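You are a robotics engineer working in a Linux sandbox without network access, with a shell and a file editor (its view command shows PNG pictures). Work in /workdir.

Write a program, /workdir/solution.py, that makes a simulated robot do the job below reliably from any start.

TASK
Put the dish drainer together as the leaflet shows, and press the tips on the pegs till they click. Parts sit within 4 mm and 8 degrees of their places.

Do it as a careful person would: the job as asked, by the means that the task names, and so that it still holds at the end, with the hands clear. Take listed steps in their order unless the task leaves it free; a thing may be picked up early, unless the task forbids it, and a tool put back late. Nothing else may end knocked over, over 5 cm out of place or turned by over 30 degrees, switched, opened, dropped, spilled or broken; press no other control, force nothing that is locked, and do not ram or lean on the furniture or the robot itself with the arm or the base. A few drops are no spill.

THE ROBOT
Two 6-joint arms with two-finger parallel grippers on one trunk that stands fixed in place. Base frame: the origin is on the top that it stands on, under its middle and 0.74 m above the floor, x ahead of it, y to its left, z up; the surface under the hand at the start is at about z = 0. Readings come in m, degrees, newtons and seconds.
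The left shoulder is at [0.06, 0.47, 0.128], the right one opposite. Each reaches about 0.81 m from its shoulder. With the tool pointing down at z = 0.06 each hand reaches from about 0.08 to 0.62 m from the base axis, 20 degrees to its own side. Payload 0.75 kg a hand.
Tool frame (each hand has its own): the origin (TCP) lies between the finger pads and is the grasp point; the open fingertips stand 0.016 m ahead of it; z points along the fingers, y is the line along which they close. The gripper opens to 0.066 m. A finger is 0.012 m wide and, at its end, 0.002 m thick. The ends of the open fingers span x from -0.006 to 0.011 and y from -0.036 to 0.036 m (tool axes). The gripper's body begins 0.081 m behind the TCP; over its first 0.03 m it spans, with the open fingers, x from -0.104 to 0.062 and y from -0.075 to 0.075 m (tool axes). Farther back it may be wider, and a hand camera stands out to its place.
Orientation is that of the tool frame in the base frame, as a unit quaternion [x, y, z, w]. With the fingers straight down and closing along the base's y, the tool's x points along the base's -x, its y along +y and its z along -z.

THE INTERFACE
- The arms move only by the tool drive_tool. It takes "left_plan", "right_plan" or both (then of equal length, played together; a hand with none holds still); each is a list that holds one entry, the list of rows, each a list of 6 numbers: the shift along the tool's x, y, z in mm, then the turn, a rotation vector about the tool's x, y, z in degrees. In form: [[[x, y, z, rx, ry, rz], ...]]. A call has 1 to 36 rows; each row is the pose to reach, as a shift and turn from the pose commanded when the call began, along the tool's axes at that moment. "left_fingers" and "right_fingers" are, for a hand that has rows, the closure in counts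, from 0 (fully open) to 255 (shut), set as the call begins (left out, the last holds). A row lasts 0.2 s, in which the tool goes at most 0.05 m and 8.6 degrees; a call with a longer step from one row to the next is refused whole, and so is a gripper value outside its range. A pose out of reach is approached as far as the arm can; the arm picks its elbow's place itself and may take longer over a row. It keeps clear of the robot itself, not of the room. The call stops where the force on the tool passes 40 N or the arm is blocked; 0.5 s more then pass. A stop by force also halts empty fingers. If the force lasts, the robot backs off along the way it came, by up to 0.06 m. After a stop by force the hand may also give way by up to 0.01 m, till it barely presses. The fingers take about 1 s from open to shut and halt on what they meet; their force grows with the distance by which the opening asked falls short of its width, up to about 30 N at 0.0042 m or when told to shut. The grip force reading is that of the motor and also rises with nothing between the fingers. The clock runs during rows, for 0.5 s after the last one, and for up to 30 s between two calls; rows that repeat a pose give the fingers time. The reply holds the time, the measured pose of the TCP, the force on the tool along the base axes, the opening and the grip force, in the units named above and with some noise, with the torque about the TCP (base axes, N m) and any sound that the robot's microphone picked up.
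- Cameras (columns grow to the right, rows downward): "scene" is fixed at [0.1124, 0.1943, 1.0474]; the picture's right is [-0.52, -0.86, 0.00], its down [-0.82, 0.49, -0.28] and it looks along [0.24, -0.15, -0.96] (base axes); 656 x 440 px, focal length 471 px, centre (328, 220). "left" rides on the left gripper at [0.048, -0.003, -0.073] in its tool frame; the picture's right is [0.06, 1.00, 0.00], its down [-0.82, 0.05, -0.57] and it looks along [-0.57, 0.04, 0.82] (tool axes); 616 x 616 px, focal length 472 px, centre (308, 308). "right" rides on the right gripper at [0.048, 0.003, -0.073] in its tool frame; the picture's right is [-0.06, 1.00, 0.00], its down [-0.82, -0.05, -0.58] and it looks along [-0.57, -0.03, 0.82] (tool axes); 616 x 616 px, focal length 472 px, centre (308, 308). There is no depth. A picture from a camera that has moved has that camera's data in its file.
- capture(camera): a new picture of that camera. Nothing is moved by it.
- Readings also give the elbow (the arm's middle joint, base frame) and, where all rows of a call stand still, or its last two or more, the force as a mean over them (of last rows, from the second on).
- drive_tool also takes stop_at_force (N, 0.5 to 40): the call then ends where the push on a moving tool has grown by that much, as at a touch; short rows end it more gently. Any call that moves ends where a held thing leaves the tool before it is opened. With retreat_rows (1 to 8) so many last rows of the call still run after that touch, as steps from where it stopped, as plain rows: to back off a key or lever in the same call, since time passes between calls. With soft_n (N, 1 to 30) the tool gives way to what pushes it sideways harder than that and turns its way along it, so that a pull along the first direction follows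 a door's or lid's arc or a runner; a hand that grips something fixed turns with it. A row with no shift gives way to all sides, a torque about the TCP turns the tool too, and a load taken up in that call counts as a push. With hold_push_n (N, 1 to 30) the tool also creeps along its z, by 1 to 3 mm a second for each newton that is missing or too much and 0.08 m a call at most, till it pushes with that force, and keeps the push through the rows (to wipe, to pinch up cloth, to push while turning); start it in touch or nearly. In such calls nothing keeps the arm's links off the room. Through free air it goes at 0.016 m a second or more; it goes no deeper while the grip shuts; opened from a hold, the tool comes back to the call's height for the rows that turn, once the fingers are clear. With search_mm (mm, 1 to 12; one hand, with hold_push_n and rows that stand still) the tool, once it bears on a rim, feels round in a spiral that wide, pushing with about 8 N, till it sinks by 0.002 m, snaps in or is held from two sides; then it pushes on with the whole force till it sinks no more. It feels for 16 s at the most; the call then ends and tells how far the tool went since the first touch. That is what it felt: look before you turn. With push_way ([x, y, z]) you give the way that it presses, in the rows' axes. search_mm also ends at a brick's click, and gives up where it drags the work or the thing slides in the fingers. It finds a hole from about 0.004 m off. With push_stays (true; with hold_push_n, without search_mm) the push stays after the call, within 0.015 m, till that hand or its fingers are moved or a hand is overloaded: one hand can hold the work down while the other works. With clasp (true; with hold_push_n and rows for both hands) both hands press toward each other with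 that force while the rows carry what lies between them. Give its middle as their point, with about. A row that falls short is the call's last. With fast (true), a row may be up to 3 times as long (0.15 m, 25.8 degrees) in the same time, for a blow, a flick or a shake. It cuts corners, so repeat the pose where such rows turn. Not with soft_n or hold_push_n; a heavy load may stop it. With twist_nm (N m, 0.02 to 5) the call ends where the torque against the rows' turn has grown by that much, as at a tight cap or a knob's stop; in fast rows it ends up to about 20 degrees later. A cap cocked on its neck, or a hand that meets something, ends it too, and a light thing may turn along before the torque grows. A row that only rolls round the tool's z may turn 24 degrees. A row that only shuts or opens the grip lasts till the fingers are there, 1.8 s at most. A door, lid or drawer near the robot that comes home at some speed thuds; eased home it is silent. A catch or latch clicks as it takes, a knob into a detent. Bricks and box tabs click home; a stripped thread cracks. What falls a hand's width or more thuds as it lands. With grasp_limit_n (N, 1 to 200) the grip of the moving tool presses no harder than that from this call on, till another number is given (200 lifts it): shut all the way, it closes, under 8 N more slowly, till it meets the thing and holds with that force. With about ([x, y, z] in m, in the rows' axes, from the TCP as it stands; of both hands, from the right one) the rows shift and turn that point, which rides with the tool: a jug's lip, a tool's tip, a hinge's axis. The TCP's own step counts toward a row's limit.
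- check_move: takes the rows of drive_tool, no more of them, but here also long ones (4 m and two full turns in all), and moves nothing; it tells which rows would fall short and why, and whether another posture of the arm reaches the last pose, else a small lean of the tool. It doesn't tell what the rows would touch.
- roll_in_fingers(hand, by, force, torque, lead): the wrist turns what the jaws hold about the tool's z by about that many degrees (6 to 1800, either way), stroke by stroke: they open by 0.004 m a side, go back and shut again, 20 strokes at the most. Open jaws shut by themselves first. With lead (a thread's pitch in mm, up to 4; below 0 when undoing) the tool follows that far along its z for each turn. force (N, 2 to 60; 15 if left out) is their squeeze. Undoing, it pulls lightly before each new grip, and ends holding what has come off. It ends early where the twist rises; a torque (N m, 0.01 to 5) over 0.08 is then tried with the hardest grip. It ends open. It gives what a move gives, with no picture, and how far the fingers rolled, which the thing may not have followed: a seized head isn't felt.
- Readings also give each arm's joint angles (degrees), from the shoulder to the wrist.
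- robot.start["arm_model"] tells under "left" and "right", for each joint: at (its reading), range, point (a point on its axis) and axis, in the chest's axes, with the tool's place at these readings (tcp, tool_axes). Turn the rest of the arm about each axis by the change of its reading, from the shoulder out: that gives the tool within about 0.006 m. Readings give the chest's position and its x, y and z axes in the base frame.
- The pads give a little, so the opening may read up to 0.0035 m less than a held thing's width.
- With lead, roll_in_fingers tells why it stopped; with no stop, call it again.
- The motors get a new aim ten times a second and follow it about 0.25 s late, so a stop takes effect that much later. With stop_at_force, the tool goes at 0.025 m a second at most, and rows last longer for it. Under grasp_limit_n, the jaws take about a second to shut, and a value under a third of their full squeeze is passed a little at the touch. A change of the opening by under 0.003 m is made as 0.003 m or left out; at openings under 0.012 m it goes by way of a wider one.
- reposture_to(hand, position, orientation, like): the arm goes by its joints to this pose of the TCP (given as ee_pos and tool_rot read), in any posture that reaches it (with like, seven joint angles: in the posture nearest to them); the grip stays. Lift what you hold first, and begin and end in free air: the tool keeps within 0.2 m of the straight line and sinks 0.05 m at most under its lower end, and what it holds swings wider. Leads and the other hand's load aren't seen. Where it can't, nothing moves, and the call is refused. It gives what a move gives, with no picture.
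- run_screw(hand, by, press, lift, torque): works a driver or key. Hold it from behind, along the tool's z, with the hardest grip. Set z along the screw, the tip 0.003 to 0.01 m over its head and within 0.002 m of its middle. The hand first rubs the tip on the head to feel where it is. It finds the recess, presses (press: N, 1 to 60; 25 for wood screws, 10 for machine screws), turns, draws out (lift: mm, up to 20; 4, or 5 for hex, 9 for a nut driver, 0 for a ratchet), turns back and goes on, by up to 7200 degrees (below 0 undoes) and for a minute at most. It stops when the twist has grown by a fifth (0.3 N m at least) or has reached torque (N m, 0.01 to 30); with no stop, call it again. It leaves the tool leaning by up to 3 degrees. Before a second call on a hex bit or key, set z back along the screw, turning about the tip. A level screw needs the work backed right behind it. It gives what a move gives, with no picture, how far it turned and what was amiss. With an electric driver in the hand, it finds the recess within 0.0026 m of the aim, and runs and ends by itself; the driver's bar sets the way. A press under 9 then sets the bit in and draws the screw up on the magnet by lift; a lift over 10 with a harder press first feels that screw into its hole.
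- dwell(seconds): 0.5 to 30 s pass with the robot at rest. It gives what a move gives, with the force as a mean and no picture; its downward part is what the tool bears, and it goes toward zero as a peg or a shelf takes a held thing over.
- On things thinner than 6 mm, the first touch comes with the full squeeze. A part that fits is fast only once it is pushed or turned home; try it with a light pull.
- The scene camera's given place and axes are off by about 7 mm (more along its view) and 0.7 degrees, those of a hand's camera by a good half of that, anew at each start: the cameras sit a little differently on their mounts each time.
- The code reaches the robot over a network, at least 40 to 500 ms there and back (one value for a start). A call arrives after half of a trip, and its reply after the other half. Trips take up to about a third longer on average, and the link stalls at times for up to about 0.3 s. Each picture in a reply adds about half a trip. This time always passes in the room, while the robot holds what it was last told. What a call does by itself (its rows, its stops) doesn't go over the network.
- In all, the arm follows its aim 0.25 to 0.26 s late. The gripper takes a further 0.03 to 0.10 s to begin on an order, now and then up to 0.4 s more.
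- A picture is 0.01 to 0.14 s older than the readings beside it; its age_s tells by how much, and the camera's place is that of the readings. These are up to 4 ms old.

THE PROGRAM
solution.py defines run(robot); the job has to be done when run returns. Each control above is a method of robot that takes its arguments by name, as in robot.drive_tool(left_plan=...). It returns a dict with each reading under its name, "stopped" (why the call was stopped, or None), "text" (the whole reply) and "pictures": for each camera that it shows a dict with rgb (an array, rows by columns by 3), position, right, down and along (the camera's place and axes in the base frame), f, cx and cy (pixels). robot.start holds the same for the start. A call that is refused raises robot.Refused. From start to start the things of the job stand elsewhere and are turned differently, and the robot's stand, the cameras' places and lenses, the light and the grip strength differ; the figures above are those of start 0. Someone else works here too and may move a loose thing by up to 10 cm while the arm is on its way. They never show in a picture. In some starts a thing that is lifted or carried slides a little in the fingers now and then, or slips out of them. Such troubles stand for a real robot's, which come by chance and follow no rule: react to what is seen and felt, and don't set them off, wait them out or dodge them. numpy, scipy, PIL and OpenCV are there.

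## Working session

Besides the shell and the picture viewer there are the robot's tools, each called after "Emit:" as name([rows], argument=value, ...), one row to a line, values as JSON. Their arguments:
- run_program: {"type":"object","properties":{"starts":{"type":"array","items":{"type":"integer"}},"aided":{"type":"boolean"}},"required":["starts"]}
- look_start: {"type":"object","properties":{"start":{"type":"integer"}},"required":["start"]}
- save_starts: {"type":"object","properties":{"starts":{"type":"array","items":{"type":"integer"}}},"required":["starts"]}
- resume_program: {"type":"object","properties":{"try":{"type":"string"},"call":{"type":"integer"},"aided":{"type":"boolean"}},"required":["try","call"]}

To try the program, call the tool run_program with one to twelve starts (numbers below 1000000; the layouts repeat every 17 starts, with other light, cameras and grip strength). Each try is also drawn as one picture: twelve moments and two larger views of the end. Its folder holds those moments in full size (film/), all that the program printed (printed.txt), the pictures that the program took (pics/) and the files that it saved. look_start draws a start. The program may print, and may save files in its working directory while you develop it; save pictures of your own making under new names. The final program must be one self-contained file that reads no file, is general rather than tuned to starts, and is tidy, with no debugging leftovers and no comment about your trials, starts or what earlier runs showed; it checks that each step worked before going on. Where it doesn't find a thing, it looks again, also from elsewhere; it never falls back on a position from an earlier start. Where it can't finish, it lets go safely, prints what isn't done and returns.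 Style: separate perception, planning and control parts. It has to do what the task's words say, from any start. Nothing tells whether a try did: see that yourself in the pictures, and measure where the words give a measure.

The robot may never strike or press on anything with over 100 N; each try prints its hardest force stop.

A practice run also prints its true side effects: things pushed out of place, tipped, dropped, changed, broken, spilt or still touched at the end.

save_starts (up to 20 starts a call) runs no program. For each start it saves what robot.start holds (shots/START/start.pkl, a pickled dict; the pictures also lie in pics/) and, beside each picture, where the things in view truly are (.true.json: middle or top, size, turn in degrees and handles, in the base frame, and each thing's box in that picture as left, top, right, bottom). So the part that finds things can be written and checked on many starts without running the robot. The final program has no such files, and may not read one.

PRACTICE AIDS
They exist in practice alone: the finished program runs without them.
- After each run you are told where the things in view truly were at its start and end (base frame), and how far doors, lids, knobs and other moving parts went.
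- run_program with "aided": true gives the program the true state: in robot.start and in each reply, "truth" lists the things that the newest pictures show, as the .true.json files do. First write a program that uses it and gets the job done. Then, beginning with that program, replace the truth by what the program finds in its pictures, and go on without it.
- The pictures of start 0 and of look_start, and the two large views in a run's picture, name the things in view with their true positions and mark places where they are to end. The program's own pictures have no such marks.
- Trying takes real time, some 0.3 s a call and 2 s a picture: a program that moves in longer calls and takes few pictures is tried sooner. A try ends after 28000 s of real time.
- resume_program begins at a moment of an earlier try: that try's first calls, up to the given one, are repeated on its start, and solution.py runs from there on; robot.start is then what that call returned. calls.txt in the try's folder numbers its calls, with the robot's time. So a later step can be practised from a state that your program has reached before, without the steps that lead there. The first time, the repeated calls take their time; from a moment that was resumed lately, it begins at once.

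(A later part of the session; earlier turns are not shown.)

```bash
cd /workdir && cat src/e_world.py src/f_search.py
```

```text
# ======================================================================================
# Perception 3: the world as far as it is known, kept up from readings and pictures.
# ======================================================================================

SIDES = ('left', 'right')
LEAST_SCORE, GOOD_SCORE = 0.22, 0.45
ROUND = ('peg', 'tip')
DEPTHS = {'hoop holder': 24, 'peg holder': 24, 'base': 20, 'cup': 86, 'peg': 10}  # mm that a part sits in each


def other(side):
    return SIDES[1 - SIDES.index(side)]


def body_shape(body):
    return Shape(*[prism.loft() for prism in body.prisms])


def finger_shape(side):
    sections = np.vstack([FINGER[:1] * [1, 0, 0, 0, 0], FINGER + [0, -1.5, 1.5, -0.5, 1.5]])
    return Shape(Loft(finger_rings(0, side, sections)[::-1], pitch=50))


ROBOT_SHAPES = {body: body_shape(body) for body in (UPPER_ARM, FOREARM, PALM, SHOULDER_STAND, TRUNK)}
FINGER_SHAPES = {side: finger_shape(side) for side in (1, -1)}


class World:
    """kinds: what each named thing is. lost: the things whose place isn't known, with all that sits in them.

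    hinted: those of them that have a place to be confirmed. last_seen: where each lost thing was, if it was ever found.
    haunts: (parent, pose on it) where a part was first taken from and where it was last to go."""

    def __init__(self, robot):
        start = robot.start
        chest = pose(start['chest position'], from_axes(start['chest axes']))
        self.linkages = {side: Linkage(start['arm_model'][side], chest) for side in SIDES}
        self.belief = Belief(self.linkages)
        self.kinds, self.gaps, self.mounts, self.lenses = {}, {}, {}, {}
        for side in SIDES:
            shot = Shot(start['pictures'][side])
            self.gaps[side], self.lenses[side] = start[f'{side}_finger_gap'], (shot.f, shot.centre, shot.blocked.shape)
            self.mounts[side] = inverse(self.linkages[side].first_tool) @ shot.given
            self.belief.put(f'{side} camera', side, self.mounts[side], spread(2.8, 0.45))
        self.mounts['scene'] = Shot(start['pictures']['scene']).given
        self.belief.put('scene camera', None, self.mounts['scene'], spread((6, 6, 12), 0.7))
        self.claims, self.clicks = {side: [] for side in SIDES}, 0
        self.take_stock()

    def take_stock(self):
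        for kind in ('base', 'leaflet', 'hoop holder', 'peg holder', 'cup'):
            self.add(kind, kind, None, np.eye(4), flat_spread(30, 10))
        for k in range(len(HOLDER_PEGS)):
            self.add(f'tip {k + 1}', 'tip', None, np.eye(4), flat_spread(30, 0))
        self.lost, self.hinted, self.last_seen = set(self.kinds), set(), {}
        self.haunts = {}
        for k, x in enumerate(HOLDER_HOOPS):
            self.add(f'hoop {k + 1}', 'tall hoop', 'hoop holder', pose((x * MM, 0, HOLDER_Z * MM)), spread(0.4, (0.3, 1.2, 0.3)))
        for k, x in enumerate(HOLDER_PEGS):
            self.add(f'peg {k + 1}', 'peg', 'peg holder', pose((x * MM, 0, HOLDER_Z * MM)), spread(0.4, (1, 1, 0.01)))
        self.add('divider', 'divider', 'peg holder', pose((HOLDER_DIVIDER * MM, 0, HOLDER_Z * MM)),
                 spread((1.5, 0.5, 0.5), (1.5, 0.5, 0.5)))

    def listen(self, reply):
        self.clicks += any('heard' in line and ('snap' in line or 'click' in line) for line in reply['text'].split('\n'))

    def read(self, reply):
        self.listen(reply)
        for side in SIDES:
            T = pose(reply[f'{side}_ee_pos'], Rotation.from_quat(reply[f'{side}_tool_rot']).as_matrix())
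            self.note_tool(side, T)
            self.gaps[side] = reply[f'{side}_finger_gap']

    def note_tool(self, side, T):
        q = self.linkages[side].solve(T)
        travel = np.abs(q - self.belief.angles[side]).max()
        self.belief.loosen(side, np.diag(JOINT_DRIFT ** 2) * travel)
        self.belief.angles[side] = q

    def add(self, name, kind, parent, local, covariance):
        self.kinds[name] = kind
        self.belief.put(name, parent, local, covariance)

    def chain(self, name):
        """The thing after all that it sits in."""
        return self.chain(self.belief.parent[name]) + [name] if name in self.kinds else []

    def depth(self, name):
        return DEPTHS.get(self.kinds.get(self.belief.parent[name]), 0) * MM

    def lose(self, name):
        self.belief.attach(name, None)
        self.lost.add(name)
        self.last_seen[name] = self.pose(name)

    def known(self):
        return [name for name in self.kinds if (self.lost - self.hinted).isdisjoint(self.chain(name))]

    def of_kind(self, kind):
        return [name for name in self.kinds if self.kinds[name] == kind]

    def children(self, parent):
        return [name for name in self.kinds if self.belief.parent[name] == parent]

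    def pose(self, name):
        return self.belief.pose(name)

    def shape(self, name):
        kind, parent = self.kinds[name], self.belief.parent[name]
        if kind == 'tip' and parent in SIDES:
            return tip_shape(float(np.clip(round(self.gaps[parent] / MM + 0.8, 1), 16, TIP_WIDTH)))
        return SHAPES[kind]

    def load(self, side):
        return next(iter(self.children(side)), None)

    def holder(self, name):
        return self.belief.parent[name] if self.belief.parent[name] in SIDES else None

    def room_round(self, name, T):
        """The least gap to the other known things that a thing would have at this pose."""
        balls = BODIES[self.kinds[name]].balls()
        return min([BODIES[self.kinds[thing]].gaps(moved(inverse(self.pose(thing)) @ T, balls)).min()
                    for thing in self.known() if thing != name and not self.holder(thing)], default=1.0)

    def arm_bodies(self, side, q):
        frames = self.linkages[side].frames(q)
        return [(UPPER_ARM, frames[1]), (FOREARM, frames[2]), (PALM, frames[-1] @ Linkage.FLANGE)]

    def fixed_bodies(self):
        return [(TRUNK, np.eye(4))] + [(SHOULDER_STAND, pose(linkage.shoulder)) for linkage in self.linkages.values()]

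    def arm_shapes(self, side):
        fingers = [(FINGER_SHAPES[s], self.pose(side) @ pose((0, s * self.gaps[side] / 2, 0))) for s in (1, -1)]
        return fingers + [(ROBOT_SHAPES[body], T) for body, T in self.arm_bodies(side, self.belief.joints(side))]

    def robot_shapes(self, camera):
        arms = [item for side in SIDES if side != camera for item in self.arm_shapes(side)]
        return arms + [(ROBOT_SHAPES[body], T) for body, T in self.fixed_bodies()]

    def covers(self, camera, name=None):
        """All that may hide the named thing from a camera, as shapes with their poses in the room."""
        things = [(SHAPES[self.kinds[thing]], self.pose(thing)) for thing in self.known() if thing != name]
        return things + self.robot_shapes(camera)

    def block_fingers(self, lens, side):
        mount, doubt = self.belief.expect(side, f'{side} camera')
        margin = 4 + 1.5 * lens.f * np.sqrt(np.diag(doubt)[:3].max()) / 0.09
        for s in (1, -1):
            rings = apply(inverse(mount), finger_rings(self.gaps[side], s) * MM)
            for k in range(len(rings) - 1):
                lens.block(rings[k:k + 2].reshape(-1, 3), margin)

    def lens(self, side):
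        f, centre, size = self.lenses[side]
        lens = Lens(f, centre, np.zeros(size, np.uint8), UP)
        self.block_fingers(lens, side)
        return lens

    def develop(self, camera, picture):
        """Makes a picture the current one: the belief's 'picture' is then its camera's frame."""
        shot = Shot(picture)
        shot.camera = camera
        swung = np.eye(4) if camera in SIDES else inverse(self.mounts[camera]) @ shot.given
        self.belief.put('picture', f'{camera} camera', swung, spread(0.3, 0.06))
        if camera in SIDES:
            self.note_tool(camera, shot.given @ inverse(self.mounts[camera]))
            self.block_fingers(shot, camera)
        else:
            back = inverse(self.pose('picture'))
            for shape, T in self.robot_shapes(camera):
                for loft in shape.lofts:
                    shot.block(apply(back @ T, loft.vertices), 5)
        return shot

    def covers_in(self, shot, name=None):
        back = inverse(self.pose('picture'))
        return [(shape, back @ T) for shape, T in self.covers(shot.camera, name)]

    def match(self, shot, name, slack=0.0):
        M, covariance = self.belief.expect('picture', name)
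        return locate(shot, self.shape(name), M, covariance + slack, self.covers_in(shot, name))

    def freedom(self, name):
        """For each of its axes, whether a turn about it makes any difference to a thing."""
        return np.array([1, 1, 0.002 if self.kinds[name] in ROUND else 1])

    def slack(self, name):
        """How far a thing may have shifted unnoticed, for where it is."""
        parent, turning = self.belief.parent[name], self.freedom(name)
        if parent in SIDES:
            return spread(3, 6 * turning, inverse(self.belief.local[name])[:3, 3])
        if parent is None:
            return flat_spread(6, 3 * turning[2]) if lean_of(self.pose(name)) < 1 else spread(4, 4 * turning)
        return spread((1.0, 0.8, 0.3) if name in ('cup', 'divider') else (0.4, 0.4, 0.1), 1.8 * turning, (0, 0, 0.01))

    def set_down(self, name, parent, local):
        """Notes that a part was let go in a seat."""
        self.belief.put(name, parent, local, np.zeros((6, 6)))
        self.belief.loosen(name, self.slack(name))

    def misfit(self, name, place):
        """How far a part is from a pose in the room: its middle in m, and in degrees."""
        T, middle = inverse(place) @ self.pose(name), SHAPES[self.kinds[name]].middle
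        twist = 0 if self.kinds[name] in ROUND else abs((yaw_of(T) + 90) % 180 - 90)
        return np.linalg.norm(apply(T, middle) - middle), np.hypot(lean_of(T), twist)

    def see(self, shot, name, least=LEAST_SCORE):
        """Measures a thing where it is expected, or near. Gives its score: 0 if it isn't there, None if out of view."""
        match = self.match(shot, name)
        if match.seen < 60 or match.share < 0.12:
            return None
        if match.score < GOOD_SCORE or match.strain > 18:
            wider = self.match(shot, name, self.slack(name))
            gain = wider.score * min(1.0, wider.seen / match.seen) - match.score + (0.08 if match.strain > 18 else 0)
            if gain > 0.05 + 20 / match.seen and wider.score > least + 0.05 and wider.strain < 25:
                self.belief.loosen(name, self.slack(name))
                match = wider
        if match.score < least or match.strain > 30:
            return 0.0 if match.share > 0.35 else None
        self.belief.learn('picture', name, match)
        return match.score

    def see_chain(self, shot, name, least=LEAST_SCORE):
        """Measures what a thing sits in, then the thing."""
        return [self.see(shot, thing, least) for thing in self.chain(name)][-1]

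    def choose_way_round(self, shot, name):
        """Of a thing that looks much the same from both ends, takes the way round that fits better."""
        fits = []
        for degrees in (0, 180):
            before = self.belief.state()
            self.belief.attach(name, None, spin('z', degrees))
            fits.append(sum(self.see(shot, thing) or 0 for thing in [name] + self.children(name)))
            self.belief.restore(before)
        if fits[1] > fits[0] + 0.03:
            self.belief.attach(name, None, spin('z', 180))

    def tallness(self, shot, hoop):
        """How much better a hoop fits as a tall one than as a low one."""
        M, covariance = self.belief.expect('picture', hoop)
        covers = self.covers_in(shot, hoop)
        tall, low = (locate(shot, SHAPES[kind], M, covariance, covers).score for kind in ('tall hoop', 'low hoop'))
        return tall - low


# ======================================================================================
# Perception 4: searching a picture for things whose place isn't known.
# ======================================================================================

WORK_AREA = np.array([[0.02, -0.66], [0.78, 0.62]])
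HINT_SCORE = 0.32
GRAIN = {'leaflet': 0.014, 'base': 0.011, 'hoop holder': 0.008, 'peg holder': 0.008, 'cup': 0.0045,
         'tall hoop': 0.005, 'low hoop': 0.005, 'divider': 0.006, 'peg': 0.004, 'tip': 0.004}


class Rest:
    """A way for a thing to rest on a level face, and the yaws (degrees) that then look different."""

    def __init__(self, kind, tilt=np.eye(4), yaws=(0, 360)):
        shape = SHAPES[kind]
        self.kind, self.pose = kind, raised(tilt, -apply(tilt, shape.vertices)[:, 2].min())
        self.middle = apply(self.pose, shape.middle)
        self.yaw_step = 1.3 * GRAIN[kind] / shape.reach * (yaws[1] > yaws[0])
        self.yaws = np.arange(*np.radians(yaws), self.yaw_step) if self.yaw_step else np.zeros(1)

    def at(self, places, yaws):
        """Poses with the middle at each of the places, for each of the yaws."""
        T = np.repeat(about(2, yaws) @ pose(-self.middle) @ self.pose, len(places), 0)
        T[:, :3, 3] += np.tile(places, (len(yaws), 1))
        return T

    def behind(self, T, eye):
        """The resting pose that looks from the eye as the pose T does."""
        ray = apply(T, SHAPES[self.kind].middle) - eye
        place = eye + ray * (self.middle[2] - eye[2]) / ray[2]
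        return self.at([place], np.radians([yaw_of(T @ inverse(self.pose))]))[0]


# The first of each kind's rests is the one that it has if nothing has upset it.
RESTS = {
    'leaflet': [Rest('leaflet', yaws=(-135, -45))], 'base': [Rest('base')],
    'hoop holder': [Rest('hoop holder', yaws=(0, 180))], 'peg holder': [Rest('peg holder')],
    'cup': [Rest('cup', yaws=(0, 180)), Rest('cup', spin('y', 90)), Rest('cup', spin('x', 90)),
            Rest('cup', spin('x', 180), (0, 180))],
    'tip': [Rest('tip', yaws=(0, 0)), Rest('tip', spin('y', 90)), Rest('tip', spin('y', 180), (0, 0))],
    'tall hoop': [Rest('tall hoop', spin('y', 90))], 'low hoop': [Rest('low hoop', spin('y', 90))],
    'peg': [Rest('peg', spin('y', 90.7))], 'divider': [Rest('divider', spin('x', 90))],
}


def grid_over(area, step, z):
    x, y = np.meshgrid(*[np.arange(low, high, step) for low, high in area.T])
    return np.c_[x.ravel(), y.ravel(), np.full(x.size, z)]


def in_plain_view(world, shot, points):
    Q = apply(inverse(world.pose('picture')), points)
    shown = shot.shows(Q)
    for shape, M in world.covers_in(shot):
        shown[shown] = ~shape.hides(M, Q[shown])
    return shown


def sweep(world, shot, rest, places, most):
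    """The likeliest poses of a thing that rests in a given way, with its middle at one of the places."""
    shape, back, grain = SHAPES[rest.kind], inverse(world.pose('picture')), GRAIN[rest.kind]
    sectors = np.array_split(rest.yaws, int(np.ceil(np.ptp(rest.yaws) / 0.5)) or 1)
    tiles = np.unique(np.floor(unit(apply(back, places))[:, :2] / 0.25), axis=0, return_inverse=True)[1].ravel()
    merits, poses = [np.zeros(0)], [np.zeros((0, 4, 4))]
    for near in (places[tiles == tile] for tile in np.unique(tiles)):
        for sector in sectors:
            M = back @ rest.at(near.mean(0, keepdims=True), sector.mean(keepdims=True))[0]
            edges = Edges(shot, shape, M, most=70, whole=True)
            if len(edges) >= 6:
                T = rest.at(near, sector)
                merit = edges.scan(back @ T, max(1.3, grain * shot.f / apply(M, shape.middle)[2]))
                best = np.argsort(-merit)[:60]
                merits.append(merit[best])
                poses.append(T[best])
    merits, poses, chosen = np.concatenate(merits), np.concatenate(poses), []
    corners = poses[:, :3, :3] @ shape.vertices[::len(shape.vertices) // 8].T + poses[:, :3, 3:]
    while len(chosen) < most and len(merits) and np.isfinite(merits.max()):
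        best = merits.argmax()
        chosen.append(poses[best])
        merits[np.linalg.norm(corners - corners[best], axis=1).max(1) < 4 * grain] = -np.inf
    return chosen


def sightings(world, shot, rest, area=WORK_AREA, most=8):
    """(match, pose in the room) for the likeliest places of a thing in a picture, the best first."""
    shape, grain, camera = SHAPES[rest.kind], GRAIN[rest.kind], world.pose('picture')
    back = inverse(camera)
    places = grid_over(area, 1.3 * grain, rest.middle[2])
    if shape.reach > 0.15:
        places = places[shot.frames(apply(back, places))]
    else:
        places = places[in_plain_view(world, shot, places)]
    if not len(places):
        return []
    doubt = np.sqrt(np.diag(world.belief.expect(None, 'picture')[1]))
    tilt, depth = np.degrees(doubt[3:].max()), doubt[:3].max() / MM
    near = spread((grain / MM * 0.8, grain / MM * 0.8, depth + 0.3), (tilt, tilt, np.degrees(0.6 * rest.yaw_step) + 0.01))
    covers, found = world.covers_in(shot), []
    for T in sweep(world, shot, rest, places, most):
        about_middle = adjoint(pose(shape.middle, T[:3, :3].T))
        match = locate(shot, shape, back @ T, about_middle @ near @ about_middle.T, covers, 1)
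        found.append((match, rest.behind(camera @ match.M, camera[:3, 3])))
    return sorted(found, key=lambda item: -item[0].score * min(1.0, item[0].share / 0.6))


def spot(world, shot, name, ruled_out):
    """Searches a picture for a lost thing, and puts it where it is likeliest. True if there is such a place."""
    kind = world.kinds[name]
    for match, T in sightings(world, shot, RESTS[kind][0]):
        if match.score < HINT_SCORE or match.share < 0.35 or world.room_round(name, T) < -0.005:
            continue
        if any(kind == wrong and np.linalg.norm(T[:3, 3] - place) < 0.02 for wrong, place in ruled_out):
            continue
        if name in world.last_seen and T[:3, 0] @ world.last_seen[name][:3, 0] < 0:
            T = T @ spin('z', 180)
        world.add(name, kind, None, T, flat_spread(15, 0 if kind in ROUND else 5) + spread(2, 0.5) * (kind == 'leaflet'))
        world.hinted.add(name)
        return True
    return False
```

```bash
cd /workdir && cat src/g_planner.py src/h_grasps.py
```

```text
# ======================================================================================
# Planning 1: room for the arm, routes through free air and places to look from.
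# ======================================================================================

PALM_BALLS, FOREARM_BALLS, ELBOW_BALLS = PALM.balls(), FOREARM.balls(), Prism((-90, -42, -32), (30, 42, 72)).balls()
JOINT_REACH = np.array([0.55, 0.55, 0.5, 0.3, 0.3, 0.11])  # metres that the hand goes for each radian, at most
FREE_AIR = 0.025
SIGHT = 0.55  # how far a hand's camera makes out the small parts
ROUTE_MARGINS = ((FREE_AIR, 0.15), (0.02, 0.05), (0.012, 0.02))  # the gap to keep, and how fast it grows from a way's ends
PARKING = np.radians([(waist, *fold, 0) for fold in ((-100, 85, 0, 90), (-150, 125, 0, 60)) for waist in (0, -15, 25, 50)])
UNSEEN = {'leaflet': UNSEEN_LEAFLET, **dict.fromkeys(('base', 'hoop holder', 'peg holder', 'cup'), UNSEEN_PARTS)}


def hand_body(gap):
    y = gap / 2 / MM
    return Body(Prism((-8, -y - 10, -10), (16, y + 10, 16)), Prism((-21, -y - 29, -74), (29, y + 29, -10)))


def stride(a, b):
    return np.linalg.norm((b - a) * JOINT_REACH, axis=-1)


class Planner:
    def __init__(self, world, side):
        self.world, self.side, self.linkage = world, side, world.linkages[side]
        self.random = np.random.default_rng(SIDES.index(side))

    def room(self, q):
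        return self.linkage.room(q - self.world.belief.offsets[self.side])

    def obstacles(self, without=None):
        """Bodies with their poses: the room, where lost things may stand, and the things that no hand holds."""
        world = self.world
        unseen = {UNSEEN[world.kinds[name]] for name in world.lost if world.kinds[name] in UNSEEN}
        return [(body, np.eye(4)) for body in (BEYOND_TABLE, *unseen)] + [
            (BODIES[world.kinds[name]], world.pose(name)) for name in world.known()
            if name != without and world.belief.parent[name] not in SIDES]

    def other_arm_at(self, q):
        world, side = self.world, other(self.side)
        return world.arm_bodies(side, q) + [(hand_body(world.gaps[side]), world.linkages[side].tool(q))]

    def other_arm(self):
        """The other arm with its hand and load, as it stands and in the postures that it has claimed."""
        world, side = self.world, other(self.side)
        bodies, load = [], world.load(side)
        for q in [world.belief.joints(side), *world.claims[side]]:
            bodies += self.other_arm_at(q)
            if load:
                bodies.append((BODIES[world.kinds[load]], world.linkages[side].tool(q) @ world.belief.local[load]))
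        return bodies

    def load_balls(self):
        name = self.world.load(self.side)
        if name is None:
            return np.zeros((0, 4))
        body = BODIES[self.world.kinds[name]]
        return moved(self.world.belief.local[name], Prism(body.low / MM, body.high / MM).balls(0.005))

    def clearance(self, q, obstacles, gap=None, load=np.zeros((0, 4)), robot=()):
        """The least gap between this arm and anything else, for each row of joint angles.

        The robot's own parts count as nearer than they are, since it keeps its distance from itself."""
        frames = self.linkage.frames(q)
        tool = frames[-1] @ Linkage.FLANGE
        fingers = finger_balls(self.world.gaps[self.side] if gap is None else gap)
        bulk = moved(tool, np.vstack([PALM_BALLS, fingers[::9], load]))
        balls = np.concatenate([moved(tool, np.vstack([fingers, PALM_BALLS + [0, 0, 0, 0.004], load])),
                                moved(frames[2], FOREARM_BALLS), moved(frames[1], ELBOW_BALLS)], 1)
        least = (balls[..., 2] - balls[..., 3]).min(1)
        for body, T in obstacles:
            least = np.minimum(least, body.gaps(moved(inverse(T), balls)).min(1))
        for body, T in robot:
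            least = np.minimum(least, body.gaps(moved(inverse(T), balls), 0.09).min(1) - 0.02)
        for body, T in self.world.fixed_bodies():
            least = np.minimum(least, body.gaps(moved(inverse(T), bulk), 0.08).min(1) - 0.01)
        least = np.minimum(least, UPPER_ARM.gaps(moved(np.linalg.inv(frames[1]), bulk)).min(1))
        far_from_wrist = np.linalg.norm(bulk[0, :, :3] - frames[2][0, :3, 3], axis=1) > 0.095
        folded = FOREARM.gaps(moved(np.linalg.inv(frames[2]), bulk[:, far_from_wrist])).min(1)
        return np.minimum(least, np.where(folded < 0.008, folded - 0.008, 1.0))

    def route(self, goal, heed_other=True):
        """Corners of a way by the joints from where the arm is to the goal, or None."""
        start = self.world.belief.joints(self.side)
        obstacles, load, robot = self.obstacles(), self.load_balls(), self.other_arm() if heed_other else ()
        ends = self.clearance(np.array([start, goal]), obstacles, None, load, robot)
        if ends[1] < -0.008:
            return None

        def is_free(corners, air, slope):
            legs = [np.linspace(a, b, int(stride(a, b) / 0.014) + 2) for a, b in zip(corners, corners[1:])]
            q = np.vstack(legs)
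            gone = np.r_[0, np.cumsum(stride(q[:-1], q[1:]))]
            needed = np.minimum(air, np.minimum(ends[0] + slope * gone, ends[1] + slope * (gone[-1] - gone))) - 0.002
            return all((self.clearance(q[k::4], obstacles, None, load, robot) > needed[k::4]).all()
                       for k in range(min(4, len(q))))

        def lifted(q, degrees):
            return q - np.radians([0, degrees, 0, 0, 0, 0])

        def higher(q, height):
            p = self.linkage.solve(raised(self.linkage.tool(q), height))
            return p if self.room(p) > 0 and np.abs(p - q).max() < 1 else lifted(q, np.degrees(height / 0.55))
        heights = (0, 0.04, 0.09, 0.16)
        ways = [[start] + [higher(start, a)] * (a > 0) + [higher(goal, b)] * (b > 0) + [goal]
                for a in heights for b in heights]
        ways.sort(key=lambda way: sum(map(stride, way, way[1:])))
        for _ in range(90):
            a, b = higher(start, self.random.uniform(0, 0.2)), higher(goal, self.random.uniform(0, 0.2))
            detour = a + (b - a) * self.random.uniform(0, 1, 6) + self.random.normal([0, -0.35, 0.2, 0, 0, 0], 0.3)
            if self.room(detour) > 2:
                ways.append([start, a, detour, b, goal])
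        return next((way[1:] for margins in ROUTE_MARGINS for way in ways if is_free(way, *margins)), None)

    def parkings(self):
        """Postures out of the other arm's way."""
        return self.free_postures(PARKING * [1 if self.side == 'left' else -1, 1, 1, 1, 1, 1], len(PARKING), False)

    def parkings_that_show(self, cells, worth):
        """The same, those first that hide the least from the scene camera."""
        back = inverse(self.world.pose('scene camera'))
        Q, postures = apply(back, cells), self.parkings()
        hidden = [np.any([ROBOT_SHAPES[body].hides(back @ T, Q) for body, T in self.world.arm_bodies(self.side, q)], 0)
                  for q in postures]
        travel = stride(self.world.belief.joints(self.side), postures)
        return postures[np.argsort(hidden @ worth / worth.sum() + 0.03 * travel)]

    def cameras(self, q):
        return self.linkage.tool(q) @ self.world.belief.local[f'{self.side} camera']

    def view_postures(self, target, distances, elevations, count=2500):
        """Joint angles from which the camera has a point in the clear upper part of its picture, the nearest first."""
        azimuth, roll = self.random.uniform(-np.pi, np.pi, (2, count))
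        elevation = np.radians(self.random.uniform(*elevations, count))
        aim = about(2, azimuth) @ about(1, np.pi / 2 + elevation) @ about(2, roll)
        aim[:, :3, 3] = target - aim[:, :3, 2] * self.random.uniform(*distances, (count, 1))
        pitch = -9 if self.world.gaps[self.side] > 0.05 else -21
        tool = aim @ spin('x', pitch) @ inverse(self.world.belief.local[f'{self.side} camera'])
        q, here = self.linkage.solve(tool), self.world.belief.joints(self.side)
        elsewhere = np.linalg.norm(aim[:, :3, 3] - self.cameras(here)[:3, 3], axis=1) > 0.08
        q = q[elsewhere & (self.room(q) > 5)]
        return q[np.argsort(stride(here, q))]

    def free_postures(self, q, most, heed_other):
        """Of many postures, the first ones that stand in free air."""
        obstacles, robot, free = self.obstacles(), self.other_arm() if heed_other else (), np.zeros((0, 6))
        for k in range(0, len(q), 80):
            batch = q[k:k + 80]
            free = np.r_[free, batch[self.clearance(batch, obstacles, None, self.load_balls(), robot) > FREE_AIR + 0.005]]
            if len(free) >= most:
                break
        return free[:most]

    def views_over(self, cells, worth, heed_other):
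        """Postures for overlooking the table, those first that show the most of what is worth seeing."""
        targets = cells[self.random.choice(len(cells), 1500, p=worth ** 2 / (worth @ worth))]
        q = self.view_postures(targets, (0.26, 0.4), (45, 88), len(targets))
        lens, gains = self.world.lens(self.side), []
        for camera in self.cameras(q):
            Q = apply(inverse(camera), cells)
            gains.append(worth @ (lens.shows(Q) * np.clip((SIGHT - np.linalg.norm(Q, axis=1)) / 0.15, 0, 1)))
        return self.free_postures(q[np.argsort(gains)[::-1]], 4, heed_other)

    def views_of(self, name, doubt, heed_other, distances=(0.17, 0.3), elevations=(25, 75)):
        """Postures for measuring a thing whose pose has this covariance, the most telling first."""
        world, side = self.world, self.side
        shape, T, lens = SHAPES[world.kinds[name]], world.pose(name), world.lens(side)
        q = self.free_postures(self.view_postures(apply(T, shape.middle), distances, elevations), 60, heed_other)
        here, covers, rated = world.belief.joints(side), world.covers(side, name), []
        for posture in [*q[:8], *q[8::5]]:
            back = inverse(self.cameras(posture))
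            lens.up = back[:3, 2]
            edges = Edges(lens, shape, back @ T, [(cover, back @ place) for cover, place in covers], 120)
            if len(edges) >= 8:
                J = edges.linear(back @ T)[2]
                left = np.linalg.inv(np.linalg.inv(doubt) + J.T @ (J * edges.length[:, None]) / EDGE_RUN)
                error = np.sqrt(np.diag(left) @ np.r_[1, 1, 0.3, np.full(3, 0.04 ** 2)])
                rated.append((np.log(error) + 0.5 * stride(here, posture), posture))
        return [posture for _, posture in sorted(rated, key=lambda item: item[0])]


# ======================================================================================
# Planning 2: how to hold a part so that it can be taken where it is and put where it belongs.
# ======================================================================================

FINGERS_DOWN = pose(rotation=np.diag([-1.0, 1.0, -1.0]))
BACK_OFF = 0.05   # the hand comes in along its fingers from this far
HOVER = 0.016     # a part is carried in and out this far over the rim that it has to clear
EASY_COST, STOPOVER_COST, HANDOVER_COST = 6.0, 2.0, 2.0
STOPOVER_AREA = np.array([[0.12, -0.3], [0.54, 0.3]])


class Grasp:
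    """A tool pose in a part's frame, and the part's width between the pads. low: the part's top stays free."""

    def __init__(self, tool, width, cost=0.0, low=False):
        self.tool, self.width, self.cost, self.low = tool, width, cost, low
        self.wide, self.ajar = min(FULL_GAP, width + 18 * MM), width + 8 * MM


def pinch(point, width, yaw=0.0, pitch=0.0, roll=0.0, depth=8.0, cost=0.0, low=False):
    """The grasp whose pads meet at a point, depth ahead of the TCP; all in mm and degrees."""
    tool = (pose(np.array(point) * MM) @ spin('z', yaw) @ FINGERS_DOWN @ spin('x', roll) @ spin('y', pitch)
            @ pose((-PAD_X, 0, -depth * MM)))
    return Grasp(tool, width * MM, cost, low)


def hoop_grasps(height):
    leans = np.arange(-50, 51, 12.5)
    return ([pinch((0, 0, height - 3), 6, 90, pitch, roll, 2, cost=(roll / 70) ** 2) for pitch in leans for roll in leans]
            + [pinch((0, HOOP_HALF_SPAN, z), 6, yaw, pitch, depth=13, cost=1, low=True)
               for z in (12, 28, 44) for yaw in (0, 180) for pitch in (-90, 90)])


PITCHES, FROM_ASIDE = np.arange(-70, 71, 10), (-105, -90, -75, -60, 60, 75, 90, 105)
GRASPS = {
    'tall hoop': hoop_grasps(108), 'low hoop': hoop_grasps(71),
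    'peg': [pinch((0, 0, 92), 15, 0, pitch, depth=9) for pitch in PITCHES]
           + [pinch((0, 0, z), 16, 0, pitch, depth=10, cost=1, low=True) for z in (28, 40, 52) for pitch in FROM_ASIDE],
    'tip': [pinch((0, 0, 12), 20, 0, pitch, depth=9) for pitch in PITCHES]
           + [pinch((0, 0, 11), 20, 0, pitch, depth=10, cost=1) for pitch in (-135, -120, -90, 90, 120, 135)],
    'cup': [pinch((0, 0, 74), 52, 90, pitch) for pitch in PITCHES]
           + [pinch((0, 38.5, 80), 3, yaw, pitch, cost=1.5) for pitch in PITCHES for yaw in (0, 180)]
           + [pinch((0, y, 14), 52, 90, pitch, cost=1) for y in (-26, 26) for pitch in (-135, 135)],
    'divider': [pinch((0, 0, 101), 4, 0, pitch) for pitch in PITCHES]
               + [pinch((0, 0, 97), 44.5, 90, pitch, depth=10, cost=1.5) for pitch in PITCHES]
               + [pinch((0, 0, z), 44.5, 90, pitch, depth=depth, cost=depth / 10, low=True)
                  for z in (25, 38, 50) for pitch in FROM_ASIDE for depth in (8, 14)],
}
SYMMETRIES = {kind: about(2, np.radians(np.arange(0, 360, 15 if kind in ROUND else 180))) for kind in GRASPS}


def present_grasp(world, side):
    return Grasp(inverse(world.belief.local[world.load(side)]), world.gaps[side] + 2 * MM, low=True)


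class Seat:
    """A place for a part: its pose on a parent (None: the room) and how deep it goes in. aloft: a hand keeps it there."""

    def __init__(self, parent, local, depth=0.0, aloft=False):
        self.parent, self.local, self.depth, self.aloft = parent, local, depth, aloft

    def pose(self, world):
        return world.pose(self.parent) @ self.local

    def holds(self, world, name):
        shift, degrees = world.misfit(name, self.pose(world))
        return shift < 0.004 and degrees < 7


def present_seat(world, name):
    return Seat(world.belief.parent[name], world.belief.local[name], world.depth(name))


def stations(tool, depth):
    """Poses on the two ways to and from a grasp: straight up with the part, and along the fingers without it."""
    return ([raised(tool, height) for height in np.linspace(0, depth + HOVER, 4)]
            + [tool @ pose((0, 0, -back)) for back in np.linspace(0, BACK_OFF, 4)[1:]])


class Stance:
    """Rates one hand's poses at one end of a transfer, for each grasp and each turn of the part in itself.

    giver: the other arm's posture, if the part is taken from that hand."""

    def __init__(self, planner, name, grasps, seat, taking=False, giver=None):
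        world, kind, T = planner.world, planner.world.kinds[name], seat.pose(planner.world)
        self.planner, self.name, self.grasps, self.seat, self.taking = planner, name, grasps, seat, taking
        self.turns, self.obstacles, self.part = SYMMETRIES[kind], planner.obstacles(without=name), [(BODIES[kind], T)]
        self.robot = [] if giver is None else planner.other_arm_at(giver)
        self.least_gap = -MM if lean_of(T) > 45 and giver is None else MM
        tools = T @ self.turns[None] @ np.array([grasp.tool for grasp in grasps])[:, None]
        self.q, self.rated = planner.linkage.solve(np.stack(stations(tools, seat.depth), 2)), {}
        room, lean = planner.room(self.q).min(2), np.degrees(np.arccos(np.clip(-tools[..., 2, 2], -1, 1)))
        possible = (room > 2) & (np.abs(self.q - self.q[:, :, :1]).max((2, 3)) < 0.9)
        if seat.aloft and not taking:
            possible &= np.array([grasp.low for grasp in grasps])[:, None]
        cost = ((np.maximum(22 - room, 0) / 12) ** 2 + (lean / 56) ** 2 + HANDOVER_COST * (giver is not None)
                + 0.1 * self.q[:, :, 0, 3] ** 2 + 0.03 * self.q[:, :, 0, 5] ** 2)
        if world.load(planner.side) == name:
            cost += 0.5 * stride(world.belief.joints(planner.side), self.q[:, :, 3])
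        self.bound = np.where(possible, cost, np.inf)

    def best(self, g):
        """The least cost of a grasp here, with the turn and the posture that give it."""
        if g not in self.rated:
            order = np.argsort(self.bound[g])[:12]
            order = order[:max(1, np.isfinite(self.bound[g, order]).sum())]
            q, gap = self.q[g, order], self.grasps[g].wide if self.taking else self.grasps[g].ajar
            gaps = self.planner.clearance(q.reshape(-1, 6), self.obstacles, gap, robot=self.robot)
            gaps = gaps.reshape(len(order), -1).min(1)
            fits = self.planner.clearance(q[:, 0], self.part, gap) > self.least_gap - MM
            cost = self.bound[g, order] + (np.maximum(0.011 + self.least_gap - gaps, 0) / 0.006) ** 2
            cost = np.where(fits & (gaps > self.least_gap), cost, np.inf)
            self.rated[g] = cost.min(), self.turns[order[cost.argmin()]], q[cost.argmin(), 0]
        return self.rated[g]

    def at(self, seat, taking=False, giver=None):
        return Stance(self.planner, self.name, self.grasps, seat, taking, giver)


class Hold(Stance):
    """The start of a transfer for a hand that has the part already."""

    def __init__(self, planner, name):
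        self.planner, self.name, self.grasps = planner, name, [present_grasp(planner.world, planner.side)]
        self.bound, self.rated = np.zeros((1, 1)), {0: (0.0, np.eye(4), None)}


class Transfer:
    """One hand's way to take a part and bring it to a seat. turned: the part's turn in itself under the grasp."""

    def __init__(self, source, target, g):
        self.side, self.name, self.grasp, self.seat = source.planner.side, source.name, source.grasps[g], target.seat
        (taking, self.turned, _), (putting, _, self.posture) = source.best(g), target.best(g)
        self.cost = self.grasp.cost + taking + putting


def cheapest_transfer(source, target, limit):
    """The best transfer between two stances of one hand; None if none costs less than the limit."""
    own = np.array([grasp.cost for grasp in source.grasps]) + source.bound.min(1)
    bounds, best = own + target.bound.min(1), None
    for g in np.argsort(bounds):
        if bounds[g] < limit and np.isfinite(source.best(g)[0]) and own[g] + target.best(g)[0] < limit:
            transfer = Transfer(source, target, g)
            if transfer.cost < limit:
                best, limit = transfer, transfer.cost
    return best


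def free_spots(planner, name, rests):
    """Seats on the table, with room round them, in random order."""
    world, random = planner.world, planner.random
    for _ in range(400):
        rest = rests[random.integers(len(rests))]
        T = rest.at([(*random.uniform(*STOPOVER_AREA), rest.middle[2])], random.uniform(0, 2 * np.pi, 1))[0]
        if world.room_round(name, T) > 0.03:
            yield Seat(None, T)


def stopovers(planner, name):
    """Places for a new grasp: the cup and the tips are set on the table, other parts are held out."""
    kind, random = planner.world.kinds[name], planner.random
    if kind in ('cup', 'tip'):
        return free_spots(planner, name, RESTS[kind] if lean_of(planner.world.pose(name)) > 45 else RESTS[kind][:1])
    return (Seat(None, pose(random.uniform((0.25, -0.15, 0.2), (0.45, 0.15, 0.28)), turn([*random.normal(0, 0.4, 2), 0]))
                 @ spin('z', random.uniform(0, 360)), aloft=True) for _ in range(400))


def sources(planners, name):
    """For each hand, its stance for getting hold of a part where that is."""
    world = planners[0].world
    holder = world.holder(name)
    return [Hold(planner, name) if planner.side == holder else
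            Stance(planner, name, GRASPS[world.kinds[name]], present_seat(world, name), True,
                   holder and world.belief.joints(holder)) for planner in planners]


def plan_transfer(planners, names, seat):
    """The next transfer for bringing one of the parts to a seat: straight there if that is easy, else to a stopover."""
    best, limit = None, np.inf
    for source in [source for name in names for source in sources(planners, name)]:
        best = cheapest_transfer(source, source.at(seat), limit) or best
        limit = best.cost if best else limit
    if limit < EASY_COST:
        return best
    name, limit = best.name if best else names[0], limit - STOPOVER_COST
    starts = sources(planners, name)
    ends = [Stance(planner, name, GRASPS[planner.world.kinds[name]], seat) for planner in planners]
    for count, stop in enumerate(stopovers(planners[0], name)):
        for start in starts:
            first = cheapest_transfer(start, start.at(stop), limit)
            for end in ends if first else ():
                if not (stop.aloft and end.planner is start.planner):
                    second = cheapest_transfer(end.at(stop, True, first.posture if stop.aloft else None), end,
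                                               limit - first.cost)
                    if second:
                        best, limit = first, first.cost + second.cost
        if limit < count / 8:
            break
    return best


def plan_setting_down(planner):
    """A transfer that rids a hand of its part: back where it came from, else onto the table."""
    world, name = planner.world, planner.world.load(planner.side)
    hold, kind = Hold(planner, name), world.kinds[name]
    parent, local = world.haunts[name][0]
    home = [Seat(parent, local, DEPTHS[parent] * MM)] if parent in ('hoop holder', 'peg holder') else []
    for seat in [*home, *free_spots(planner, name, [Rest(kind), *RESTS[kind]])]:
        transfer = cheapest_transfer(hold, hold.at(seat), 2 * EASY_COST)
        if transfer:
            return transfer
    raise Failed(f'there is no place to set the {name} down')
```

```bash
cd /workdir && cat src/i_arm.py src/j_scout.py
```

```text
# ======================================================================================
# Control 1: one arm. Postures are true joint angles; offsets, sag and friction are made up for here.
# ======================================================================================

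FRICTION = np.radians([0.27, 0.21, 0.46, 0.1, 0.09, 0.29])  # how far each joint trails its aim
LOAD_FRICTION = np.array([0, 0.39, 0, 0, 0, 0])  # and how much farther, as a share of its sag
STIFFNESS = np.array([80.0, 265.0, 270.0, 35.0, 70.0, 15.0])  # N m for each radian
# How far each joint sags under the upper arm, the forearm and the hand when these stand out level.
SAG = np.radians([[0, 0, 0], [0.92, 0.69, 0.2], [0, 0.55, 0], [0, 0, 0.55], [0, 0, 0.41], [0, 0, 0]])
EMPTY_GAP = 1.2 * MM


class Arm:
    """aim: the commanded joint angles. bias: how far they lie from the readings, beyond sag and friction."""

    def __init__(self, robot, world, side):
        self.robot, self.world, self.side = robot, world, side
        self.linkage, self.planner = world.linkages[side], Planner(world, side)
        self.reply, self.bias = robot.start, np.zeros(6)
        self.lose_aim()

    @property
    def joints(self):
        return self.world.belief.joints(self.side)

    @property
    def tool(self):
        return self.world.pose(self.side)

    @property
    def gap(self):
        return self.world.gaps[self.side]

    @property
    def force(self):
        return np.linalg.norm(self.reply[f'{self.side}_force'])

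    def lose_aim(self):
        self.aim, self.aim_is_sure = self.world.belief.angles[self.side].copy(), False

    def call(self, control, **arguments):
        try:
            self.reply = control(**arguments)
        except self.robot.Refused as refusal:
            raise Failed(f'the {self.side} arm refused a move: {refusal}') from None
        self.world.read(self.reply)
        if self.reply['stopped'] or 'out of reach' in self.reply['text']:
            self.lose_aim()
            raise Failed(f'the {self.side} arm stopped: {self.reply["stopped"] or "out of reach"}')

    def restate_aim(self):
        """Rows count from the commanded pose, which no reading gives; this sets it outright."""
        T = self.linkage.tool(self.aim)
        self.call(self.robot.reposture_to, hand=self.side, position=T[:3, 3].tolist(),
                  orientation=Rotation.from_matrix(T[:3, :3]).as_quat().tolist(),
                  like=list(self.reply[f'{self.side}_joint angles']))
        self.aim_is_sure = True

    def send(self, aims, **options):
        """Takes the command through these joint angles, with rows in between where a step is too long."""
        fine = [self.aim]
        for aim in aims:
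            step = step_of(inverse(self.linkage.tool(fine[-1])) @ self.linkage.tool(aim))
            count = int(max(np.linalg.norm(step[:3]) / 0.042, np.linalg.norm(step[3:]) / np.radians(7.2))) + 1
            fine.extend(np.linspace(fine[-1], aim, count + 1)[1:])
        for k in range(1, len(fine), 20):
            back = inverse(self.linkage.tool(self.aim))
            steps = np.array([step_of(back @ T) for T in self.linkage.tool(np.array(fine[k:k + 20]))])
            rows = np.c_[steps[:, :3] / MM, np.degrees(steps[:, 3:])].round(3).tolist()
            self.aim = fine[k:k + 20][-1]
            self.call(self.robot.drive_tool, **{f'{self.side}_plan': [rows]}, **options)

    def sag(self, q):
        frames = self.linkage.frames(q)
        levers = np.cross(UP, [frames[k][:3, 0] for k in (1, 2, 5)])
        return (SAG * (levers @ self.linkage.jacobian(q)[3:]).T).sum(1)

    def friction(self, q):
        return FRICTION + LOAD_FRICTION * np.abs(self.sag(q))

    def aim_for(self, q):
        return q - self.world.belief.offsets[self.side] - self.sag(q) + self.bias

    def follow(self, path, touching=False):
        """Goes through postures, one for each row. In free air, it learns from where it ends."""
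        start, way, aims = self.joints, np.zeros(6), []
        for last, q in zip([start, *path], path):
            way = np.clip(way + (q - last) / np.radians(0.04), -1, 1)
            aims.append(self.aim_for(q) + self.friction(q) * way)
        self.send(aims + aims[-1:])
        MOVES.append((self.side, touching, len(path), start, np.array(path[-1]), self.joints, way, aims[-1] - self.friction(path[-1]) * way - path[-1] + self.world.belief.offsets[self.side], self.world.load(self.side)))  # dev
        if not touching:
            self.bias += (0.25 if self.aim_is_sure else 0.7) * (np.abs(way) == 1) * (path[-1] - self.joints)

    def leg(self, a, b, pace):
        """Rows from one posture to another by the joints, easing in and out."""
        T = self.linkage.tool(np.linspace(a, b, 21))
        length = np.linalg.norm(np.diff(T[:, :3, 3], axis=0), axis=1).max() * 20
        angle = np.linalg.norm(turn_vector(T[1:, :3, :3] @ T[:-1, :3, :3].transpose(0, 2, 1)), axis=1).max() * 20
        cruise = max(length / 0.036, angle / np.radians(6.6), 1e-6) / pace
        count = int(np.ceil(cruise)) + (2 if cruise > 2 else 0)
        speed = np.minimum(1, np.minimum(np.arange(count) + 1, count - np.arange(count)) / 2)
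        return list(a + (b - a) * (np.cumsum(speed) / speed.sum())[:, None])

    def travel(self, corners):
        corners, pace = [self.joints, *corners], 0.8 if self.world.load(self.side) else 1.0
        self.follow([q for a, b in zip(corners, corners[1:]) for q in self.leg(a, b, pace)])
        if not self.aim_is_sure:
            self.aim, self.bias = self.aim_for(corners[-1]) - self.bias, np.zeros(6)
            self.restate_aim()

    def line(self, start, goal, step):
        """Postures along the straight line between two poses of the tool."""
        change = step_of(inverse(start) @ goal)
        count = int(np.ceil(max(np.linalg.norm(change[:3]) / step, np.linalg.norm(change[3:]) / np.radians(3), 1e-6)))
        return list(self.linkage.solve(np.array([start @ motion(change * (k + 1) / count) for k in range(count)])))

    def slide(self, goal, step=0.01, touching=False):
        self.follow(self.line(self.tool, goal, step), touching)

    def retreat(self, pose_at):
        """Goes along a straight way, given by its poses from 0 to 1, as far as the nearest free air."""
        q = self.linkage.solve(np.array([pose_at(share) for share in np.linspace(0, 1.5, 10)]))
        q = q[:max(1, np.argmin(np.r_[self.planner.room(q) > 0, False]))]
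        gaps = self.planner.clearance(q, self.planner.obstacles(), None, self.planner.load_balls())
        best = np.argmax(np.minimum(gaps, 0.014))
        if best:
            self.slide(self.linkage.tool(q[best]), 0.008, touching=True)

    def miss(self, goal, point=(0, 0, 0)):
        return apply(self.tool, point) - apply(goal, point)

    def settle(self, goal, tolerance, point=(0, 0, 0), tries=5):
        """Corrects until a point that rides with the tool is where the goal pose has it."""
        for _ in range(tries):
            twist = turn_vector(goal[:3, :3] @ self.tool[:3, :3].T)
            if np.linalg.norm(self.miss(goal, point) * [1, 1, 0.6]) < tolerance and np.linalg.norm(twist) < 0.015:
                return
            change = self.linkage.solve(goal) - self.joints
            change[np.abs(change) * JOINT_REACH < 0.35 * tolerance] = 0
            self.follow([self.joints + change])

    def push(self, goal, force):
        """Holds the tool at a pose with this force (base axes) on what it touches."""
        q = self.linkage.solve(goal)
        wind, friction = self.linkage.jacobian(q)[:3].T @ force / STIFFNESS, self.friction(q)
        self.send([self.aim_for(q) + wind + friction * np.tanh(wind / friction)] * 2)

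    def set_gap(self, gap):
        counts = int(np.clip(round(255 * (1 - gap / FULL_GAP)), 0, 255))
        self.send([self.aim] * 2, **{f'{self.side}_fingers': counts})

    def let_go(self):
        self.set_gap(self.gap + 10 * MM)
        self.slide(self.tool @ pose((0, 0, -BACK_OFF)))


# ======================================================================================
# Control 2: the two arms together, and looking for things with them.
# ======================================================================================

SURE_SCORE = 0.33
CELLS = grid_over(WORK_AREA, 0.03, 0.025)


class Crew:
    """Moves the arms without getting in each other's way, and takes the pictures."""

    def __init__(self, robot, world):
        self.robot, self.world = robot, world
        self.arms = {side: Arm(robot, world, side) for side in SIDES}

    def look(self, camera):
        reply = self.robot.capture(camera=camera)
        self.world.listen(reply)
        return self.world.develop(camera, reply['pictures'][camera])

    def feel(self):
        """Waits for all to come to rest, and notes which parts have left the fingers."""
        world, arm = self.world, self.arms['left']
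        arm.call(self.robot.dwell, seconds=1.5)
        for side in SIDES:
            if world.load(side) and world.gaps[side] < EMPTY_GAP:
                world.lose(world.load(side))

    def may_shift(self, side):
        return not self.world.claims[side]

    def go(self, side, postures):
        """Moves to the first of the postures that has a free way; the other arm makes room if it must and may."""
        arm = self.arms[side]
        for goal in postures[:4]:
            corners = arm.planner.route(goal)
            if corners is None and self.may_shift(other(side)) and arm.planner.route(goal, False) is not None:
                self.park(other(side))
                corners = arm.planner.route(goal)
            if corners is not None:
                arm.travel(corners)
                return True
        return False

    def park(self, side, postures=None):
        arm = self.arms[side]
        for goal in arm.planner.parkings() if postures is None else postures:
            corners = arm.planner.route(goal) if stride(arm.joints, goal) > 0.05 else []
            if corners is not None:
                return arm.travel(corners) if corners else None

    def clear_view(self, worth):
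        """Moves the arms out of the scene camera's view of the cells that are worth seeing."""
        for side in filter(self.may_shift, SIDES):
            self.park(side, self.arms[side].planner.parkings_that_show(CELLS, worth))

    def claim(self, side, tools):
        """Clears the other arm out of these poses of a tool, and keeps it out."""
        arm = self.arms[side]
        q = arm.linkage.solve(np.array(tools))
        if arm.planner.clearance(q, [], robot=arm.planner.other_arm()).min() < arm.planner.clearance(q, []).min():
            self.park(other(side))
        self.world.claims[side] = list(q)

    def drop_claims(self):
        self.world.claims = {side: [] for side in SIDES}

    def free_sides(self, point):
        """The hands that can be sent to look at a point, the nearer first."""
        return sorted(filter(self.may_shift, SIDES), key=lambda side: (
            self.world.load(side) is not None, np.linalg.norm(self.world.linkages[side].shoulder - point)))

    def look_from(self, side, choose):
        """A picture from one of the postures that choose(planner, heed_other) gives, or None."""
        arm = self.arms[side]
        if self.world.load(side) is None and arm.gap < FULL_GAP - 3 * MM:
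            arm.set_gap(FULL_GAP)
        return self.look(side) if self.go(side, choose(arm.planner, not self.may_shift(other(side)))) else None

    def view(self, side, name, doubt, **ranges):
        """A picture of a thing from a new and telling place, or None."""
        return self.look_from(side, lambda planner, heed_other: planner.views_of(name, doubt, heed_other, **ranges))


class Scout:
    """Finds the things, and finds them again when they have been moved."""

    def __init__(self, crew):
        self.crew, self.world = crew, crew.world

    def survey(self):
        world, crew, everywhere = self.world, self.crew, np.ones(len(CELLS))
        crew.clear_view(everywhere)
        self.find(['base'])
        for side in SIDES:
            self.calibrate(side)
        crew.clear_view(everywhere)
        world.see(crew.look('scene'), 'base', SURE_SCORE)
        self.find([name for name in world.kinds if name in world.lost])
        self.sort_hoops()
        return True

    def check(self, name):
        """Looks at a thing from near by. True if it is there; None if it can't be got into view."""
        world, scores = self.world, []
        near, sides = 0.2 + 0.6 * SHAPES[world.kinds[name]].reach, self.crew.free_sides(world.pose(name)[:3, 3])
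        for side, farther, lowest in [(side, *way) for way in ((0.1, 40), (0.25, 20)) for side in sides]:
            shot = self.crew.view(side, name, spread(5, 3), distances=(near, near + farther), elevations=(lowest, 80))
            if shot is not None:
                if name in ('base', 'peg holder') and name in world.hinted and name not in world.last_seen:
                    world.choose_way_round(shot, name)
                scores.append(world.see_chain(shot, name, SURE_SCORE - 0.06 * len(scores)))
                if scores[-1] or scores.count(0.0) == 2:
                    break
        note('  check', name, scores)  # dev
        return any(scores) or (False if 0.0 in scores else None)

    def confirm(self, name):
        """Whether a thing really is where a picture hinted at it: it has to show from two places."""
        world, before = self.world, self.world.belief.state()
        found = self.check(name) and self.check(name)
        if found:
            world.lost.remove(name)
        else:
            world.belief.restore(before)
        world.hinted.remove(name)
        return found

    def calibrate(self, side, views=4):
        """Looks at the base from unlike postures, which shows the joints' offsets and the camera's mount."""
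        world, arm, done = self.world, self.crew.arms[side], []
        for _ in range(views):
            q = arm.planner.view_postures(world.pose('base')[:3, 3], (0.25, 0.36), (40, 85))
            q = arm.planner.free_postures(q, 200, heed_other=False)
            novelty = np.min([np.linalg.norm((q - p) * [1, 1, 1, 1, 1, 0.6], axis=1) for p in done]
                             + [np.full(len(q), 1.3)], 0)
            if self.crew.go(side, q[np.argsort(stride(arm.joints, q) - 2 * novelty)]):
                done.append(arm.joints)
                if world.see(self.crew.look(side), 'base', SURE_SCORE) == 0:
                    self.trace('base')

    def sort_hoops(self):
        """Tells the tall hoops from the low ones."""
        world = self.world
        tallness = dict.fromkeys(world.children('hoop holder'), 0.0)
        for side in self.crew.free_sides(world.pose('hoop holder')[:3, 3])[:1] * 4:
            shot = self.crew.view(side, 'hoop 2', spread(5, 3), distances=(0.26, 0.36), elevations=(30, 60))
            if shot is not None and world.see(shot, 'hoop holder') == 0:
                self.trace('hoop holder')
            elif shot is not None:
                for hoop in tallness:
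                    tallness[hoop] += world.tallness(shot, hoop)
                hoops = sorted(tallness, key=tallness.get)
                world.kinds.update(zip(hoops, ['low hoop'] * 2 + ['tall hoop'] * 2))
                note('tallness', tallness)  # dev
                if tallness[hoops[2]] - tallness[hoops[1]] > 0.2:
                    return
        if 'low hoop' not in world.kinds.values():
            raise Failed("the tall hoops couldn't be told from the low ones")

    def find(self, names):
        """Looks for lost things: from above, then all over the table with the hands."""
        world, ruled_out = self.world, []
        world.hinted.clear()
        first = NPIC[0]  # dev
        for shot in self.search_shots([world.last_seen[name][:3, 3] for name in names if name in world.last_seen]):
            if any(world.kinds[name] not in ('tip', 'cup', 'base', 'leaflet', 'peg holder', 'hoop holder') for name in names):  # dev
                note('LOOKING for', names, [world.last_seen[name][:3, 3] for name in names])  # dev
                if NPIC[0] > first + 5: raise SystemExit  # dev
                continue  # dev
            for name in [name for name in names if name in world.lost and spot(world, shot, name, ruled_out)]:
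                if self.confirm(name) is False:
                    ruled_out.append((world.kinds[name], world.pose(name)[:3, 3]))
            if world.lost.isdisjoint(names):
                return
        raise Failed(f"the {' and the '.join(name for name in names if name in world.lost)} couldn't be found")

    def search_shots(self, places):
        """Pictures that cover more and more of the table, round some places first."""
        crew, world = self.crew, self.world
        worth = sum([1 / (0.15 + np.linalg.norm(CELLS - place, axis=1)) ** 2 for place in places], np.ones(len(CELLS)))
        for count in range(24):
            if count in (0, 1, 8):
                if count:
                    crew.clear_view(worth)
                shot = crew.look('scene')
            else:
                target = CELLS[np.random.default_rng(count).choice(len(CELLS), p=worth ** 2 / (worth @ worth))]
                shot = crew.look_from(crew.free_sides(target)[0],
                                      lambda planner, heed_other: planner.views_over(CELLS, worth, heed_other))
            if shot is not None:
                Q = apply(inverse(world.pose('picture')), CELLS)
                if shot.camera in SIDES:
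                    near = np.linalg.norm(Q, axis=1) < SIGHT - 0.07
                    worth[near & shot.shows(Q)] *= 0.5
                    worth[near & in_plain_view(world, shot, CELLS)] *= 0.3
                else:
                    worth[in_plain_view(world, shot, CELLS)] *= 0.4
                yield shot

    def trace(self, name):
        """Looks for a thing that wasn't seen where it should be, and first for what it should sit in."""
        world = self.world
        for thing in world.chain(name):
            world.belief.loosen(thing, world.slack(thing))
            if thing in world.lost or self.check(thing):
                continue
            if world.belief.parent[thing] not in SIDES:
                world.lose(thing)
                self.find([thing])

    def inspect(self, name, seat):
        """Whether a part that was let go sits in its seat."""
        world = self.world
        seen = [world.see_chain(self.crew.look(side), name) or 0 for side in SIDES]
        note('final', name, seen, '%.1f mm %.1f deg' % tuple(np.array(world.misfit(name, seat.pose(world))) * [1000, 1]))  # dev
        if max(seen) > SURE_SCORE and seat.holds(world, name):
            return True
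        world.belief.loosen(name, spread(3, 6 * world.freedom(name)))
        if not sum(bool(self.check(name)) for _ in range(2)):
            raise Missing(name)
        note('final', name, '%.1f mm %.1f deg' % tuple(np.array(world.misfit(name, seat.pose(world))) * [1000, 1]))  # dev
        return seat.holds(world, name)

    def absent(self, parts):
        """Those of the fitted parts that can't be seen in their seats."""
        for side in SIDES:
            shot = self.crew.view(side, 'base', spread(5, 3), distances=(0.28, 0.38), elevations=(35, 60))
            if shot is not None and self.world.see(shot, 'base'):
                parts = [name for name in parts if (self.world.see(shot, name) or 0) < SURE_SCORE]
        note('audit: unsure', parts)  # dev
        return [name for name in parts if self.check(name) is False and self.check(name) is False]

    def review(self):
        """Checks from above that all stands where it did, and finds what doesn't."""
        world, shot = self.world, self.crew.look('scene')
        loose = [name for name in world.known() if world.belief.parent[name] is None]
        matches = {name: world.match(shot, name, flat_spread(2, 1)) for name in loose}
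        if world.lost:
            self.find([name for name in world.kinds if name in world.lost])
        for name, match in matches.items():
            if match.share > 0.6 and match.score < 0.25:
                self.trace(name)
```

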